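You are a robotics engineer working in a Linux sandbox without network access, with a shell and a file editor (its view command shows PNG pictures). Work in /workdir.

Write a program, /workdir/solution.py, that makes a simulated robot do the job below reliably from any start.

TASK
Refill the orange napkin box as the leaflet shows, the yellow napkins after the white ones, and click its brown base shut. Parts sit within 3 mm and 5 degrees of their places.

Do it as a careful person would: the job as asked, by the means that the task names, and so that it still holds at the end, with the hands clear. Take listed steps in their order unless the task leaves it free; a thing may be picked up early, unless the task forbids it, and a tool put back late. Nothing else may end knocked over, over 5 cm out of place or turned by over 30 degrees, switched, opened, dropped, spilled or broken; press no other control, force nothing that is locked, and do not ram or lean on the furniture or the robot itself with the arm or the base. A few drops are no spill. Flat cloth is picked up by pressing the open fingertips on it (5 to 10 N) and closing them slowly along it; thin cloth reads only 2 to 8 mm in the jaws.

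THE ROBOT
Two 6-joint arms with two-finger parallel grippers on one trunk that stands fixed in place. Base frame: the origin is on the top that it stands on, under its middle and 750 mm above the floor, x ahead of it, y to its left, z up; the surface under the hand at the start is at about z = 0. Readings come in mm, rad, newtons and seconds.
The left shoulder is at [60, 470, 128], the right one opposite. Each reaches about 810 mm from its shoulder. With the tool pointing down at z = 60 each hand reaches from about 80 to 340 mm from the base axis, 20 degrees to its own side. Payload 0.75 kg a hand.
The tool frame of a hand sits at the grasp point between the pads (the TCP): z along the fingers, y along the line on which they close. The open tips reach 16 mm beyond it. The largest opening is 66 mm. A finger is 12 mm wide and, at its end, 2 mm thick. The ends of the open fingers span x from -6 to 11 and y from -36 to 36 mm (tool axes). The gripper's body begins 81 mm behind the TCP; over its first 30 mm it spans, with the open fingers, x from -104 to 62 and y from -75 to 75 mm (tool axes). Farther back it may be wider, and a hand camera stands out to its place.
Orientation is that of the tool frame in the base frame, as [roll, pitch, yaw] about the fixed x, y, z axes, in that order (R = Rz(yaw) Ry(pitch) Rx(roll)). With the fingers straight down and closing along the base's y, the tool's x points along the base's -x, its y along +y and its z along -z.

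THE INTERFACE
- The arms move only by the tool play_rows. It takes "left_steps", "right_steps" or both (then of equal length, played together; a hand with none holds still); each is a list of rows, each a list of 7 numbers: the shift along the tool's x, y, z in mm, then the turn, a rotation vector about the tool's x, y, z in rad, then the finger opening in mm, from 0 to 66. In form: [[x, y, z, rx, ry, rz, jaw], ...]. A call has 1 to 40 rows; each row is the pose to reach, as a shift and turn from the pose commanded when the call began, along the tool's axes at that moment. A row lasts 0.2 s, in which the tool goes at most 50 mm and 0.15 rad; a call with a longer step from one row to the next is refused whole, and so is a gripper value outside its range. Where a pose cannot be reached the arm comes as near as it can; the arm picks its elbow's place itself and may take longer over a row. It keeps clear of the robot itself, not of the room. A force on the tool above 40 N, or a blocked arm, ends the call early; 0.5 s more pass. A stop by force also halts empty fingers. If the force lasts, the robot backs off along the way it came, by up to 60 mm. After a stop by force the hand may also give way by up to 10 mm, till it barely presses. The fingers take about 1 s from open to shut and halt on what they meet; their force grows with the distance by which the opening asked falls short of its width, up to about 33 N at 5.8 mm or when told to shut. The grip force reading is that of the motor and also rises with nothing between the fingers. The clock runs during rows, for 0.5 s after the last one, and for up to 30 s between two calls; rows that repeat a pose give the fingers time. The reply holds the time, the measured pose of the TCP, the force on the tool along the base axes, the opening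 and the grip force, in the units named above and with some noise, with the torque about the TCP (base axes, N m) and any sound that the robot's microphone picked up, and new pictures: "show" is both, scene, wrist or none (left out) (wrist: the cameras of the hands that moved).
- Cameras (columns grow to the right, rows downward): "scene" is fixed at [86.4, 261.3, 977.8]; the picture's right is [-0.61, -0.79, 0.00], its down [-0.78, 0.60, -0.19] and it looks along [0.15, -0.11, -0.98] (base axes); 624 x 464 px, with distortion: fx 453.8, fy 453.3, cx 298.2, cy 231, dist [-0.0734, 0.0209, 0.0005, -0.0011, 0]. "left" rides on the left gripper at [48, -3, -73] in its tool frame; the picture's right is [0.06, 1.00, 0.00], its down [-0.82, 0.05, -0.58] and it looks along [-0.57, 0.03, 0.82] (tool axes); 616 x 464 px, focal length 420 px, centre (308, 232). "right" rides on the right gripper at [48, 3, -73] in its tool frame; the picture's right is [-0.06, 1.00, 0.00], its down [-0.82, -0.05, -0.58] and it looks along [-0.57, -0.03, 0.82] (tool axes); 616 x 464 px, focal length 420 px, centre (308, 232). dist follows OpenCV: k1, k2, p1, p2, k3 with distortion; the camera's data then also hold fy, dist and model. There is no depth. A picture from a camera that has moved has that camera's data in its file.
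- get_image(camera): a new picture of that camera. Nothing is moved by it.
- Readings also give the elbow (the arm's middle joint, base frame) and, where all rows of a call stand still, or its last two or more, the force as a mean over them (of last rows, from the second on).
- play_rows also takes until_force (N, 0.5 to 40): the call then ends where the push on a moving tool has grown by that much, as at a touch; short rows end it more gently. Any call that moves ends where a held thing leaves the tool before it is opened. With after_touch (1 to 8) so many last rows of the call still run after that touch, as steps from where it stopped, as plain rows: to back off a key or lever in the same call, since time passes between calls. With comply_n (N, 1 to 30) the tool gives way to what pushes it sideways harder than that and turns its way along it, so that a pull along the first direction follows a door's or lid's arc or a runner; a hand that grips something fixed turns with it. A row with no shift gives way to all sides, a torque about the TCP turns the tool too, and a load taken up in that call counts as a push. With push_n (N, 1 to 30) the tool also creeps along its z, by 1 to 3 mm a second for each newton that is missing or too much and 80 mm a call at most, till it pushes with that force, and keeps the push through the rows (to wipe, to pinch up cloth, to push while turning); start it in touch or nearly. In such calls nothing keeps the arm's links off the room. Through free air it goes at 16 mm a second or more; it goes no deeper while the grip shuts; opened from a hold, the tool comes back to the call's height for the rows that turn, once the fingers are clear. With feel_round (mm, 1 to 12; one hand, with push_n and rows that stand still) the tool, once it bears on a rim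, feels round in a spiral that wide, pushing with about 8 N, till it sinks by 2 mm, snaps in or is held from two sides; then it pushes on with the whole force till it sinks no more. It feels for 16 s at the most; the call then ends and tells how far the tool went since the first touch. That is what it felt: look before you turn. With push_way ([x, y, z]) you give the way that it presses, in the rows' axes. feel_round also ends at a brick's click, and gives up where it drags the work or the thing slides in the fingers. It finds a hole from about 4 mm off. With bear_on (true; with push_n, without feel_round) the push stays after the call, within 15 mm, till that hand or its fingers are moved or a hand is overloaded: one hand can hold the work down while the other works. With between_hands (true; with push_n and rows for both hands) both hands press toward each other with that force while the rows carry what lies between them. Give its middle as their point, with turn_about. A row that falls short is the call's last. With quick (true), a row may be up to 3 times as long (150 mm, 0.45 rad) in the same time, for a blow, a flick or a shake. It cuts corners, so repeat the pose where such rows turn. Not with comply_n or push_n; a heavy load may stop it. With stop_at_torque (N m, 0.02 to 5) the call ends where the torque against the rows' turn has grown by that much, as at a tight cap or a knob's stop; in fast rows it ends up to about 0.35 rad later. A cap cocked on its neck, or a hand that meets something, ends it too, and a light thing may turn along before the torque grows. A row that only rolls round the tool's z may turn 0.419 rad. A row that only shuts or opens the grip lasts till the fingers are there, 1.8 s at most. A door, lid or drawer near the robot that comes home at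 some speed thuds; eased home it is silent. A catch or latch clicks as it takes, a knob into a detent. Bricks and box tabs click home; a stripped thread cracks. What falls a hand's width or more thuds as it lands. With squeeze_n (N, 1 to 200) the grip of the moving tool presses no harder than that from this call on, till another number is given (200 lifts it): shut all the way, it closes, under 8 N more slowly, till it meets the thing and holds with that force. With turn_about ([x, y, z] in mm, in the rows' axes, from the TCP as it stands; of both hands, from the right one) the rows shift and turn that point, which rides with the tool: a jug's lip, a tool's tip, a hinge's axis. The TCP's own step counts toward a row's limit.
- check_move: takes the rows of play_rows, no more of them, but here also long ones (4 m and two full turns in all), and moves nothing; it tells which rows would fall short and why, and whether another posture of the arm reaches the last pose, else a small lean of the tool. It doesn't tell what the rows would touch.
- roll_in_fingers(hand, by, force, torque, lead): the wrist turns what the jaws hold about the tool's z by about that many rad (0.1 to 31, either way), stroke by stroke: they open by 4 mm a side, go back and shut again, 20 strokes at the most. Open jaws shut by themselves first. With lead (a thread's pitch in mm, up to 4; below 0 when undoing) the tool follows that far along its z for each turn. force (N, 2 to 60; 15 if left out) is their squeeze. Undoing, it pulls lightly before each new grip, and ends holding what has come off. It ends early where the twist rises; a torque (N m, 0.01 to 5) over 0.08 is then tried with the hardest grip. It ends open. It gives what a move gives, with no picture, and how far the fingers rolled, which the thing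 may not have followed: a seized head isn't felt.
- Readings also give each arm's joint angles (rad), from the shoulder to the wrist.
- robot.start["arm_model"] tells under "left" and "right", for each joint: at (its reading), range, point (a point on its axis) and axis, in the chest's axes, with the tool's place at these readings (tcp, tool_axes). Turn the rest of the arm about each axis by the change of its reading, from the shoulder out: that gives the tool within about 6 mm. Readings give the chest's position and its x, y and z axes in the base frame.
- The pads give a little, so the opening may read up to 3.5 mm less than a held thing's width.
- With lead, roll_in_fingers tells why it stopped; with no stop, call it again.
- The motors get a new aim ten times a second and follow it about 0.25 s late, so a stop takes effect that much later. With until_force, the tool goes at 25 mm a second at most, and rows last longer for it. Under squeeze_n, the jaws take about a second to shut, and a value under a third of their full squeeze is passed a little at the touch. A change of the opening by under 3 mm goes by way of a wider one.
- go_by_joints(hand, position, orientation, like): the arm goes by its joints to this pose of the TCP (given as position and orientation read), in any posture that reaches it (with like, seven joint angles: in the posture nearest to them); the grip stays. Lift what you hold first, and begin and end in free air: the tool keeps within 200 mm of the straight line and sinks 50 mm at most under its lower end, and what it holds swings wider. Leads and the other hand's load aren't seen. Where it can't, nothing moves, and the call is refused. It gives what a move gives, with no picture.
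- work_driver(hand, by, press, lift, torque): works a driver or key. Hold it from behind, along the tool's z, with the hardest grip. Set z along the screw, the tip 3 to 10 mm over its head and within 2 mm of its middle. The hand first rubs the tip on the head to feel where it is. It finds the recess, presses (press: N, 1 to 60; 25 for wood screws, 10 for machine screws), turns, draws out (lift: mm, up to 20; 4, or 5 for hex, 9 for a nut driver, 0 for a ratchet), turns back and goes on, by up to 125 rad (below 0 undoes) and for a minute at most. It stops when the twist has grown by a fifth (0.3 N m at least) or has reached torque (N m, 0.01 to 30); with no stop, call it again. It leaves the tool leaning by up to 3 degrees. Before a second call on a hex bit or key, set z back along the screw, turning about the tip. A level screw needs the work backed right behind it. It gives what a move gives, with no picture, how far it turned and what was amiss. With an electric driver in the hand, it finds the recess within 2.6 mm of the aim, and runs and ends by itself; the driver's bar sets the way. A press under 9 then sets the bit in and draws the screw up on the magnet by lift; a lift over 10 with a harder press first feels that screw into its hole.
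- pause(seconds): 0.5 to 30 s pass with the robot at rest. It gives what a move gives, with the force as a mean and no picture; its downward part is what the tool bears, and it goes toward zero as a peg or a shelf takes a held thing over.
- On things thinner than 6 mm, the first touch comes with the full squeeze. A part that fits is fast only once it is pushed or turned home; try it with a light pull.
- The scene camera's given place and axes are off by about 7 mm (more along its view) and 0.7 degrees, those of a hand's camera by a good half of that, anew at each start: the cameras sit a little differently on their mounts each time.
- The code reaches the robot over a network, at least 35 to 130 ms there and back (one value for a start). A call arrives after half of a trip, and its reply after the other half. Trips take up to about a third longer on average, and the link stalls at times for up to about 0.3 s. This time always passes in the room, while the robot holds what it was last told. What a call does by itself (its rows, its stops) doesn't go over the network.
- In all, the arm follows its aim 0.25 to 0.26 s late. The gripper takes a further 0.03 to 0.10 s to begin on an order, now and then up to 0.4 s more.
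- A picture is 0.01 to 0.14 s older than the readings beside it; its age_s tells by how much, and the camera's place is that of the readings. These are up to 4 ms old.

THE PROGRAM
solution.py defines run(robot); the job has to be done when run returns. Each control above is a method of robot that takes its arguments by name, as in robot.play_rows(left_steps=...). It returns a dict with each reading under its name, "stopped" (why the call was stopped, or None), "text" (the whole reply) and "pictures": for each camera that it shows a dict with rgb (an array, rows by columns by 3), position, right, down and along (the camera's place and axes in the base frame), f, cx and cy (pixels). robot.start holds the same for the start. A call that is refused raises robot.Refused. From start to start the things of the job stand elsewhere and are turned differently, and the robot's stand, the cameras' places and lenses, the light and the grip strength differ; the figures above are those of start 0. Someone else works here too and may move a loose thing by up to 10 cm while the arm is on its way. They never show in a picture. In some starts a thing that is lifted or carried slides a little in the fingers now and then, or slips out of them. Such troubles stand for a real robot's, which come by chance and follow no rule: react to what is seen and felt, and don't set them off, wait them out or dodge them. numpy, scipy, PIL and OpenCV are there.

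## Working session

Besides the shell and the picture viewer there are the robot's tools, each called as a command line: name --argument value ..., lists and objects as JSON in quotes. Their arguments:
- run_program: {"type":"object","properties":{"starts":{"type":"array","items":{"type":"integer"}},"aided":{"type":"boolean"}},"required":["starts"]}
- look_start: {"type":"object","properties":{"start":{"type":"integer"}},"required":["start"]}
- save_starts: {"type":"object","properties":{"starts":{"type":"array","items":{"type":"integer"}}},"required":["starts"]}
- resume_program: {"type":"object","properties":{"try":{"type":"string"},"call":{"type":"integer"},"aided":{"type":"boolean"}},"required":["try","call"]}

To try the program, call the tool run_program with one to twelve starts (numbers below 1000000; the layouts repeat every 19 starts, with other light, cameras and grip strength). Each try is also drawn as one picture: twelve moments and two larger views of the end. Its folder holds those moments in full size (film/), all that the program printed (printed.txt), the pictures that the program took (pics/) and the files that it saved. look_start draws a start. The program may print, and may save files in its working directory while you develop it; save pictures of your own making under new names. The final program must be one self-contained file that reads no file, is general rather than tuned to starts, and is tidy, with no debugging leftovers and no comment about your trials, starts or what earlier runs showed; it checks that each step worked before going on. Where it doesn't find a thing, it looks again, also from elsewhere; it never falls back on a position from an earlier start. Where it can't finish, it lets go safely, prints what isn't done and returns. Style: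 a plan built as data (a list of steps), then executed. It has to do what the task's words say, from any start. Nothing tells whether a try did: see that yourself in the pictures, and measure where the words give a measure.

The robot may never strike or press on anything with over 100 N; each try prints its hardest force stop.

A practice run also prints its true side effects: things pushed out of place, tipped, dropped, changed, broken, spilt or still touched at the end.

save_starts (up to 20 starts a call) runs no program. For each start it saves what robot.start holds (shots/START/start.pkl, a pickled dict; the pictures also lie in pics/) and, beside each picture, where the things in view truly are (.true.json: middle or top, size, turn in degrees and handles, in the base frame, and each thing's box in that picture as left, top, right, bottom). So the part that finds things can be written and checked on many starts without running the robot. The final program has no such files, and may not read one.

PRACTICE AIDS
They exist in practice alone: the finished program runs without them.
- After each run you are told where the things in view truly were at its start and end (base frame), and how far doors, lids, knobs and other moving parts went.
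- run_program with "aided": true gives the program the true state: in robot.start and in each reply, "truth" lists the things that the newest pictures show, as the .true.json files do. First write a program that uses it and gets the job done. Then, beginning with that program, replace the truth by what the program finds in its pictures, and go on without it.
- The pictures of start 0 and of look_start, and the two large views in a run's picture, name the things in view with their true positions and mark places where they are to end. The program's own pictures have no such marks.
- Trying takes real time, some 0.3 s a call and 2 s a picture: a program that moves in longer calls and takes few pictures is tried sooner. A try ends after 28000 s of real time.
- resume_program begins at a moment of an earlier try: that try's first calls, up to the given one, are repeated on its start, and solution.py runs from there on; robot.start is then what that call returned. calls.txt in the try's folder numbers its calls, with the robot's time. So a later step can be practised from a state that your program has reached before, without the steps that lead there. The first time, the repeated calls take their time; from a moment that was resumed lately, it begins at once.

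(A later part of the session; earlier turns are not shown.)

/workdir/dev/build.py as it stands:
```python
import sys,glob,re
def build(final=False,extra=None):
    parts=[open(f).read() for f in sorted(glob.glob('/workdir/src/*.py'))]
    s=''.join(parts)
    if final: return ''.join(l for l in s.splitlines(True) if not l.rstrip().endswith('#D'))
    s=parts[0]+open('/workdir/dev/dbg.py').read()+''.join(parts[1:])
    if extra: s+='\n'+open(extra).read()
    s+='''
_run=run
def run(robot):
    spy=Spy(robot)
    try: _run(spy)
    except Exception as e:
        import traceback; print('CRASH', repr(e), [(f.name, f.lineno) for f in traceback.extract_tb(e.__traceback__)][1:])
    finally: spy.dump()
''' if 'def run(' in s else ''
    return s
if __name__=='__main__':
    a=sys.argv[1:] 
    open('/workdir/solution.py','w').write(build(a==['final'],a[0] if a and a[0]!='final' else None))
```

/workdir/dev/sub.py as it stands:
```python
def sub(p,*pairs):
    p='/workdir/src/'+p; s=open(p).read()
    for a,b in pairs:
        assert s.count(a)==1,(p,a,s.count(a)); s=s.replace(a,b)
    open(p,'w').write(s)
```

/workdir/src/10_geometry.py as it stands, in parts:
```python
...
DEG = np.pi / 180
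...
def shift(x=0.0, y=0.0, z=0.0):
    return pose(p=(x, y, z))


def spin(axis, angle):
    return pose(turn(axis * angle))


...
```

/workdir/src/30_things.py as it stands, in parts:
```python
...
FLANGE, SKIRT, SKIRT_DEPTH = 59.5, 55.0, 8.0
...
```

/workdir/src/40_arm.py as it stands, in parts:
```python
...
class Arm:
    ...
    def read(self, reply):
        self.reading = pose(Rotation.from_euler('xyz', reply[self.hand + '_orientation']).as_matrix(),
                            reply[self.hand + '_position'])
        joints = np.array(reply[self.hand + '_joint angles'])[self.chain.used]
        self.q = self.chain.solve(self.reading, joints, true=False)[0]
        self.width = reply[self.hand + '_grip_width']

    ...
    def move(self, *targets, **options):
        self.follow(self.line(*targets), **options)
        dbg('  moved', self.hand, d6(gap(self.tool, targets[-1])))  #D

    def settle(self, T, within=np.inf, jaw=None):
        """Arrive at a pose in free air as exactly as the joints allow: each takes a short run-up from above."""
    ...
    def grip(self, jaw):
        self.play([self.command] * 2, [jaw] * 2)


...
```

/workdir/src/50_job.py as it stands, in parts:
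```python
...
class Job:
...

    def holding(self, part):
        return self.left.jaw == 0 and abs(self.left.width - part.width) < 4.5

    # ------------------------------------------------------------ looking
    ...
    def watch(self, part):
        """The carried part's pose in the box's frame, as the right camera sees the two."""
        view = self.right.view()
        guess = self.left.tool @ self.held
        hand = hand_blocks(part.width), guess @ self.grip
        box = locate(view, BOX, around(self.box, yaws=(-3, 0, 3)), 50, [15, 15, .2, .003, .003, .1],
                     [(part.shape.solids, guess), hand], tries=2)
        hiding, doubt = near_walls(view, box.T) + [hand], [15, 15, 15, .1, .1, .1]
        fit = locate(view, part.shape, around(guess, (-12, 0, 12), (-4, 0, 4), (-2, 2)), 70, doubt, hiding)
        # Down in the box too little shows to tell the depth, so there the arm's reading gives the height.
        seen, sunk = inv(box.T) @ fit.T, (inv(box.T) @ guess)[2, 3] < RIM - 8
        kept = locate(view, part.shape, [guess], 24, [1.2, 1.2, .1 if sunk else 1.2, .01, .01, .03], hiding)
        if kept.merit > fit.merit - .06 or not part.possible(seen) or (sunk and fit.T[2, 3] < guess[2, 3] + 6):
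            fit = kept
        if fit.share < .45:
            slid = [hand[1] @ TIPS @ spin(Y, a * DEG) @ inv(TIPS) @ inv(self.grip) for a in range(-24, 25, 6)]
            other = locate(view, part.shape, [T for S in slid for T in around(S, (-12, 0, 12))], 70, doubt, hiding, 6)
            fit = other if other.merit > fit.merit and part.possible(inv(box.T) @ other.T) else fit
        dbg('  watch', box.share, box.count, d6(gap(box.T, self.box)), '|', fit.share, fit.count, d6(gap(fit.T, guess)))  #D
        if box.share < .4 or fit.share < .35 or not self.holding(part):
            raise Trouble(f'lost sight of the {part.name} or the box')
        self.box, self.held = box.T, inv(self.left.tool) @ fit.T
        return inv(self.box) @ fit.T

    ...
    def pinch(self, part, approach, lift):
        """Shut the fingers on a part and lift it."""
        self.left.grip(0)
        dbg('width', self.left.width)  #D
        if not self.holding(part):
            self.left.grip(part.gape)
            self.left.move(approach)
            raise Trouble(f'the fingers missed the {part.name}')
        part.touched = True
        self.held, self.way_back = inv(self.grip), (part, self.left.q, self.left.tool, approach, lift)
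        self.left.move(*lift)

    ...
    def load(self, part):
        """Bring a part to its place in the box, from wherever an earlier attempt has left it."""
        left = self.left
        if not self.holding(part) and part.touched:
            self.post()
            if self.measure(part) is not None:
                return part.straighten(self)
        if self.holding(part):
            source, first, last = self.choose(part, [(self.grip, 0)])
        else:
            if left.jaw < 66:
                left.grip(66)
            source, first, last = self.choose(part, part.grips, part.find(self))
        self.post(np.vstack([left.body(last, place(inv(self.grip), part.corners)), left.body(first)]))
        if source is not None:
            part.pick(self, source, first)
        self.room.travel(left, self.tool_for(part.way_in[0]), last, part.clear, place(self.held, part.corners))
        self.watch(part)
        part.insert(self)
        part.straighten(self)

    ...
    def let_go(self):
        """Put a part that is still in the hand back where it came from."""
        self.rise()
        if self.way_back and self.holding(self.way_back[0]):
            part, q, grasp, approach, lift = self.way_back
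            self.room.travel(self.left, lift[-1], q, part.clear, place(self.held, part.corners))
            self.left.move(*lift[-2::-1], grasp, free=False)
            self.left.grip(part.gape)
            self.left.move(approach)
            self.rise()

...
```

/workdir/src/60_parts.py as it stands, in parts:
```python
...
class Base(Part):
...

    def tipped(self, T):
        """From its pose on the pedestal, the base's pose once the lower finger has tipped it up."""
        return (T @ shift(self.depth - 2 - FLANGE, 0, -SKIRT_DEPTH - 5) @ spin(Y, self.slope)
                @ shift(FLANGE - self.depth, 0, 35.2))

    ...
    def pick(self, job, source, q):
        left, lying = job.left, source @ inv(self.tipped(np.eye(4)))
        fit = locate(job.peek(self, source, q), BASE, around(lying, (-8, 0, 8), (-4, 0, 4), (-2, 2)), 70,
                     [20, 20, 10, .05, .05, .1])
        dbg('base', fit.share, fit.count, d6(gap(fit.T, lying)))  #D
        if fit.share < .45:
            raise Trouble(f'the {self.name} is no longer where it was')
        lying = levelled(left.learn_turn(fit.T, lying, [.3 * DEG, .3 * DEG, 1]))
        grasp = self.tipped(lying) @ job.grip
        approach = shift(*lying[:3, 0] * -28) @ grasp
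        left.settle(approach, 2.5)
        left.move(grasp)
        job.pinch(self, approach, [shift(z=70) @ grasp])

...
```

```bash
cd /workdir && python3 - <<'E'
exec(open('/workdir/dev/sub.py').read())
sub('60_parts.py',
 ('''    def tipped(self, T):
        """From its pose on the pedestal, the base's pose once the lower finger has tipped it up."""
        return (T @ shift(self.depth - 2 - FLANGE, 0, -SKIRT_DEPTH - 5) @ spin(Y, self.slope)
''','''    def tipped(self, T, steeper=0.0):
        """From its pose on the pedestal, the base's pose once the lower finger has tipped it up."""
        return (T @ shift(self.depth - 2 - FLANGE, 0, -SKIRT_DEPTH - 3) @ spin(Y, self.slope + steeper)
'''),
 ('''        grasp = self.tipped(lying) @ job.grip
        approach = shift(*lying[:3, 0] * -28) @ grasp
        left.settle(approach, 2.5)
        left.move(grasp)
''','''        # The finger goes under the skirt lower and steeper than it grips, which keeps the hand's rail off the board.
        grasp, under = self.tipped(lying) @ job.grip, shift(z=-3) @ self.tipped(lying, 5 * DEG) @ job.grip
        approach = shift(*lying[:3, 0] * -28) @ under
        left.settle(approach, 2.5)
        left.move(under, grasp)
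'''))
sub('50_job.py',
 ('''    def holding(self, part):
        return self.left.jaw == 0 and abs(self.left.width - part.width) < 4.5
''','''    def holding(self):
        return self.left.jaw == 0 and self.left.width > 1
'''),
 ("fit.share < .35 or not self.holding(part):","fit.share < .35 or not self.holding():"),
 ("        if not self.holding(part):\n            self.left.grip(part.gape)","        if abs(self.left.width - part.width) > 4.5:\n            self.left.grip(part.gape)"),
 ("if not self.holding(part) and part.touched:","if not self.holding() and part.touched:"),
 ("        if self.holding(part):\n","        if self.holding():\n"),
 ("if self.way_back and self.holding(self.way_back[0]):","if self.way_back and self.holding():"))
E
grep -n "holding" src/*.py dev/*.py | cut -c1-140; python3 - <<'E'
import pickle,glob,numpy as np
# widths read with the jaws shut on nothing
w=[]
for d in sorted(glob.glob('/workdir/runs/0*')):
    try: start,log=pickle.load(open(d+'/log.pkl','rb'))
    except Exception: continue
    for n,k,r in log:
        if 'left_grip_width' in r and r['left_grip_width']<6: w.append((d[-10:],r['left_grip_width']))
print(w[:40])
E
```

```text
src/50_job.py:22:    def holding(self):
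src/50_job.py:125:        if box.share < .4 or fit.share < .35 or not self.holding():
src/50_job.py:226:        if not self.holding() and part.touched:
src/50_job.py:230:        if self.holding():
src/50_job.py:317:        if self.way_back and self.holding():Traceback (most recent call last):
  File "<stdin>", line 7, in <module>
ValueError: too many values to unpack (expected 3)
```

```bash
cd /workdir && python3 - <<'E'
import pickle
for d,a,b in (('026_start304',146,160),('015_start8',199,212)):
    start,log=pickle.load(open(f'/workdir/runs/{d}/log.pkl','rb'))
    print([(i+1,log[i][0][:4],log[i][2].get('left_grip_width'),log[i][2].get('left_gripper_force')) for i in range(a,b)])
E
cat dev/dry.py | head -80
```

```text
[(147, 'play', 44.1, 24.1), (148, 'play', 0.1, 18.5), (149, 'go_b', 0.1, 18.0), (150, 'go_b', 0.1, 18.5), (151, 'play', 0.1, 18.4), (152, 'go_b', 0.1, 18.5), (153, 'play', 0.1, 18.4), (154, 'go_b', 0.1, 18.5), (155, 'play', 0.1, 18.1), (156, 'get_', None, None), (157, 'go_b', 0.1, 18.7), (158, 'play', 0.1, 18.5), (159, 'get_', None, None), (160, 'get_', None, None)]
# dry.py [seed]: kinematic dry run of the whole plan with true poses; reports the worst crowding of each kind
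exec(open('/workdir/dev/lib.py').read())
import types,collections
L=pickle.load(open('dev/layouts.pkl','rb'))
seed=int(sys.argv[1]) if len(sys.argv)>1 and sys.argv[1]!='-' else None
only=[int(a) for a in sys.argv[2:]]
rng=np.random.default_rng(seed)
class R:
    class Refused(Exception): pass
    start=pickle.load(open('shots/0/start.pkl','rb'))
Arm.fit_camera=lambda s,p:None
W={}
def note(arm,qs):
    for q in qs:
        held=[] if arm.hand=='right' or not arm.jaw==0 else place(job.held,cur.corners)
        P=arm.body(q,held); O=arm.partner.body(arm.partner.q); x,y,z=P.T
        rack=np.linalg.norm(np.maximum(np.abs(place(inv(board),P[:len(HAND)])-RACK_MIDDLE)-RACK_HALF,0)[2:],axis=1).min()
        for k,v in (('arm',np.linalg.norm(P[:,None]-O,axis=2).min()),('trunk',np.hypot(x,y).min()),('leaf',-(x-board[0,3]-80-.5*z).max()),('rack',rack)):
            if v<W.get(k,(999,))[0]: W[k]=(v,stage+':'+arm.hand[0]+'/'+'.'.join(sys._getframe(i).f_code.co_name[:5] for i in (3,2)))
def setq(arm,q): arm.q=np.array(q); arm.reading=arm.command=arm.chain.forward(arm.q)[0]
def follow(s,path,jaw=None,**k):
    note(s,path); setq(s,path[-1]); s.jaw=s.jaw if jaw is None else jaw
def swing(s,q): note(s,np.linspace(s.q,q,12)); W['elbow']=min(W.get('elbow',(999,'')),(q[2]/DEG,stage)); setq(s,q)
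def grip(s,jaw): s.jaw=jaw; s.width=cur.width if jaw==0 else jaw
Arm.follow,Arm.swing,Arm.grip,Arm.press=follow,swing,grip,lambda s,f:None
Arm.view=lambda s:None; Arm.learn_turn=lambda s,a,b,c:a
Job.from_above=lambda s,shape,z,p=None: truth[shape.tone]
Job.sight=lambda s,arm,shape,T,y=1: squared_to(truth[shape.tone],yaw_of(T))
Job.watch=lambda s,part: inv(s.box)@s.left.tool@s.held
def measure(s,part):
    part.n=getattr(part,'n',0)+1
    return shift(*(([-2.5,.5,part.floor] if part.n==1 else ([-1.2,.2,part.floor] if getattr(part,'below',0) else [0,0,part.floor])) if not isinstance(part,Base) else [-4,0,RIM+4] if part.n==1 else [0,0,RIM]))
Job.measure=measure
def locate(view,shape,guesses,*a,**k):
    f=sys._getframe(1); V=f.f_locals
    if f.f_code.co_name=='find': return Fit(board@shift([284,332,236][int(round((cur.floor-FLOOR)/14))])@STANDING,1,99)
    return Fit(V.get('lying',V.get('source')),1,99)
posts=[]
_post=Job.post
def post(s,*a):
    _post(s,*a); c=place(inv(s.box),place(s.right.tool,(48,3,-73)))-RIM*Z
    posts.append('%d/%d/%d'%(np.linalg.norm(c).round(-1),np.arcsin(c[2]/np.linalg.norm(c))/DEG+.5,(np.arctan2(c[1],c[0])/DEG).round(-1)))
Job.post=post
for k,(b,by,ba,bay,li,liy,f) in enumerate(L):
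    if only and k not in only: continue
    if seed is not None: b=np.add(b,heading(rng.uniform(-3.4,.2))*rng.uniform(50,100)); by+=rng.uniform(0,90)
    board=squared_to(level(*ba[:2],0,bay*DEG),np.pi/2)
    truth={'orange':level(*b[:2],0,by*DEG),'brown':board@shift(z=38),'dark':level(*li[:2],8,liy*DEG)}
    job=Job(R); job.right.reply=job.left.reply=R.start; job.right.heard='snap'; W.clear(); posts.clear(); err=''; grips=''
    for n,(goal,skill,*parts) in enumerate(make_plan()):
        stage='swwylbce'[n]; cur=parts[0] if parts else None
        if n==6: cur.n=5
        try: skill(job,*parts)
        except Trouble as e: err+=' FAIL %s %s'%(stage,e); break
        if n in(1,4,5): grips+=' g%d@%d'%([i for i,(G,_) in enumerate(cur.grips) if G is job.grip][0],yaw_of(job.box)/DEG)
    print('%2d (%d,%d)'%(k,*b[:2]),' '.join('%s %d %s'%(a,*W[a]) for a in('arm','trunk','leaf','rack','elbow')),'|',*[posts[i] for i in(0,3,4) if i<len(posts)],grips,err,flush=True)Traceback (most recent call last):
  File "<stdin>", line 4, in <module>
IndexError: list index out of range
```

```bash
cd /workdir && python3 dev/build.py && (python3 dev/dry.py - 0 1 2 3 4 5 6 7 8 > /tmp/d1.txt 2>&1 & python3 dev/dry.py - 9 10 11 12 13 14 15 16 17 18 > /tmp/d2.txt 2>&1; wait); cat /tmp/d1.txt /tmp/d2.txt | sed 's/[a-z]:[lr]\/[a-z_.]*//g' | cut -c1-170
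```

```text
 0 (305,-72) arm 92  trunk 207  leaf 9  rack 1  elbow 25 s | 280/37/0 330/36/0 280/49/0  g1@-119 g0@-119 g2@-119 
 1 (273,-48) arm 92  trunk 168  leaf -20  rack 2  elbow 25 s | 280/37/0 330/36/0 280/49/0  g1@-103 g1@-103 g0@-103 
 2 (208,-71) arm 92  trunk 104  leaf -11  rack 1  elbow 25 s | 280/37/0 330/36/0 280/49/0  g1@-144 g0@-144 g2@-144 
 3 (221,-128) arm 92  trunk 81  leaf 0  rack 1  elbow 25 s | 280/37/0 330/36/0 280/49/0  g1@-60 g0@-60 g2@-151 
 4 (264,-95) arm 82  trunk 121  leaf -29  rack 4  elbow 25 s | 280/37/0 330/36/0 280/49/0  g5@-75 g0@-75 g1@-75 
 5 (261,-56) arm 55  trunk 114  leaf -11  rack 3  elbow 25 s | 280/37/0 330/36/0 280/49/0  g1@-142 g0@-51 g1@-51 
 6 (270,-95) arm 86  trunk 75  leaf -18  rack 2  elbow 25 s | 280/37/0 330/36/0 280/49/0  g0@-55 g0@-55 g1@-55 
 7 (260,-104) arm 92  trunk 160  leaf 0  rack 4  elbow 25 s | 280/37/0 330/36/0 280/49/0  g1@-100 g0@-100 g0@-100 
 8 (227,-100) arm 92  trunk 126  leaf 34  rack 4  elbow 25 s | 280/37/0 330/36/0 280/49/0  g0@-94 g0@-94 g0@-94 
 9 (211,-47) arm 72  trunk 98  leaf -13  rack 32  elbow 25 s | 280/37/0 330/36/0 280/49/0  g4@-80 g0@-80 g5@-80 
10 (236,-81) arm 92  trunk 148  leaf 23  rack 4  elbow 25 s | 280/37/0 330/36/0 280/49/0  g1@-114 g0@-114 g0@-114 
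11 (175,-116) arm 89  trunk 89  leaf 15  rack 4  elbow 25 s | 280/37/0 330/36/0 280/49/0  g5@-84 g2@-84 g1@-84 
12 (229,-112) arm 89  trunk 77  leaf 5  rack 1  elbow 25 s | 280/37/0 330/36/-20 280/49/0  g1@-121 g0@-31 g2@-121 
13 (259,-107) arm 92  trunk 161  leaf 4  rack 1  elbow 25 s | 280/37/0 330/36/0 280/49/0  g1@-125 g1@-125 g2@-125 
14 (339,-72) arm 92  trunk 226  leaf -12  rack 1  elbow 25 s | 280/37/0 330/36/0 280/49/0  g3@-112 g0@-112 g2@-112 
15 (254,-29) arm 92  trunk 164  leaf -4  rack 1  elbow 25 s | 280/37/0 330/36/0 280/49/0  g1@-100 g0@-100 g0@-100 
16 (334,-40) arm 92  trunk 216  leaf -6  rack 3  elbow 25 s | 280/37/0 330/36/0 280/49/0  g1@-82 g0@-82 g0@-82 
17 (224,-131) arm 92  trunk 134  leaf 6  rack 4  elbow 25 s | 280/37/0 330/36/0 280/49/0  g1@-101 g0@-101 g0@-101 
18 (268,-55) arm 92  trunk 108  leaf -11  rack 28  elbow 25 s | 280/37/0 330/36/0 280/49/0  g1@-128 g0@-128 g5@-38 
```

```bash
cd /workdir && cat /tmp/d1.txt /tmp/d2.txt | grep -o "rack [0-9]* [a-z]:[lr]/[a-z_.]*" | cut -d' ' -f3 | sort | uniq -c
```

```text
     17 b:l/settl.follo
      2 l:l/move.follo
```

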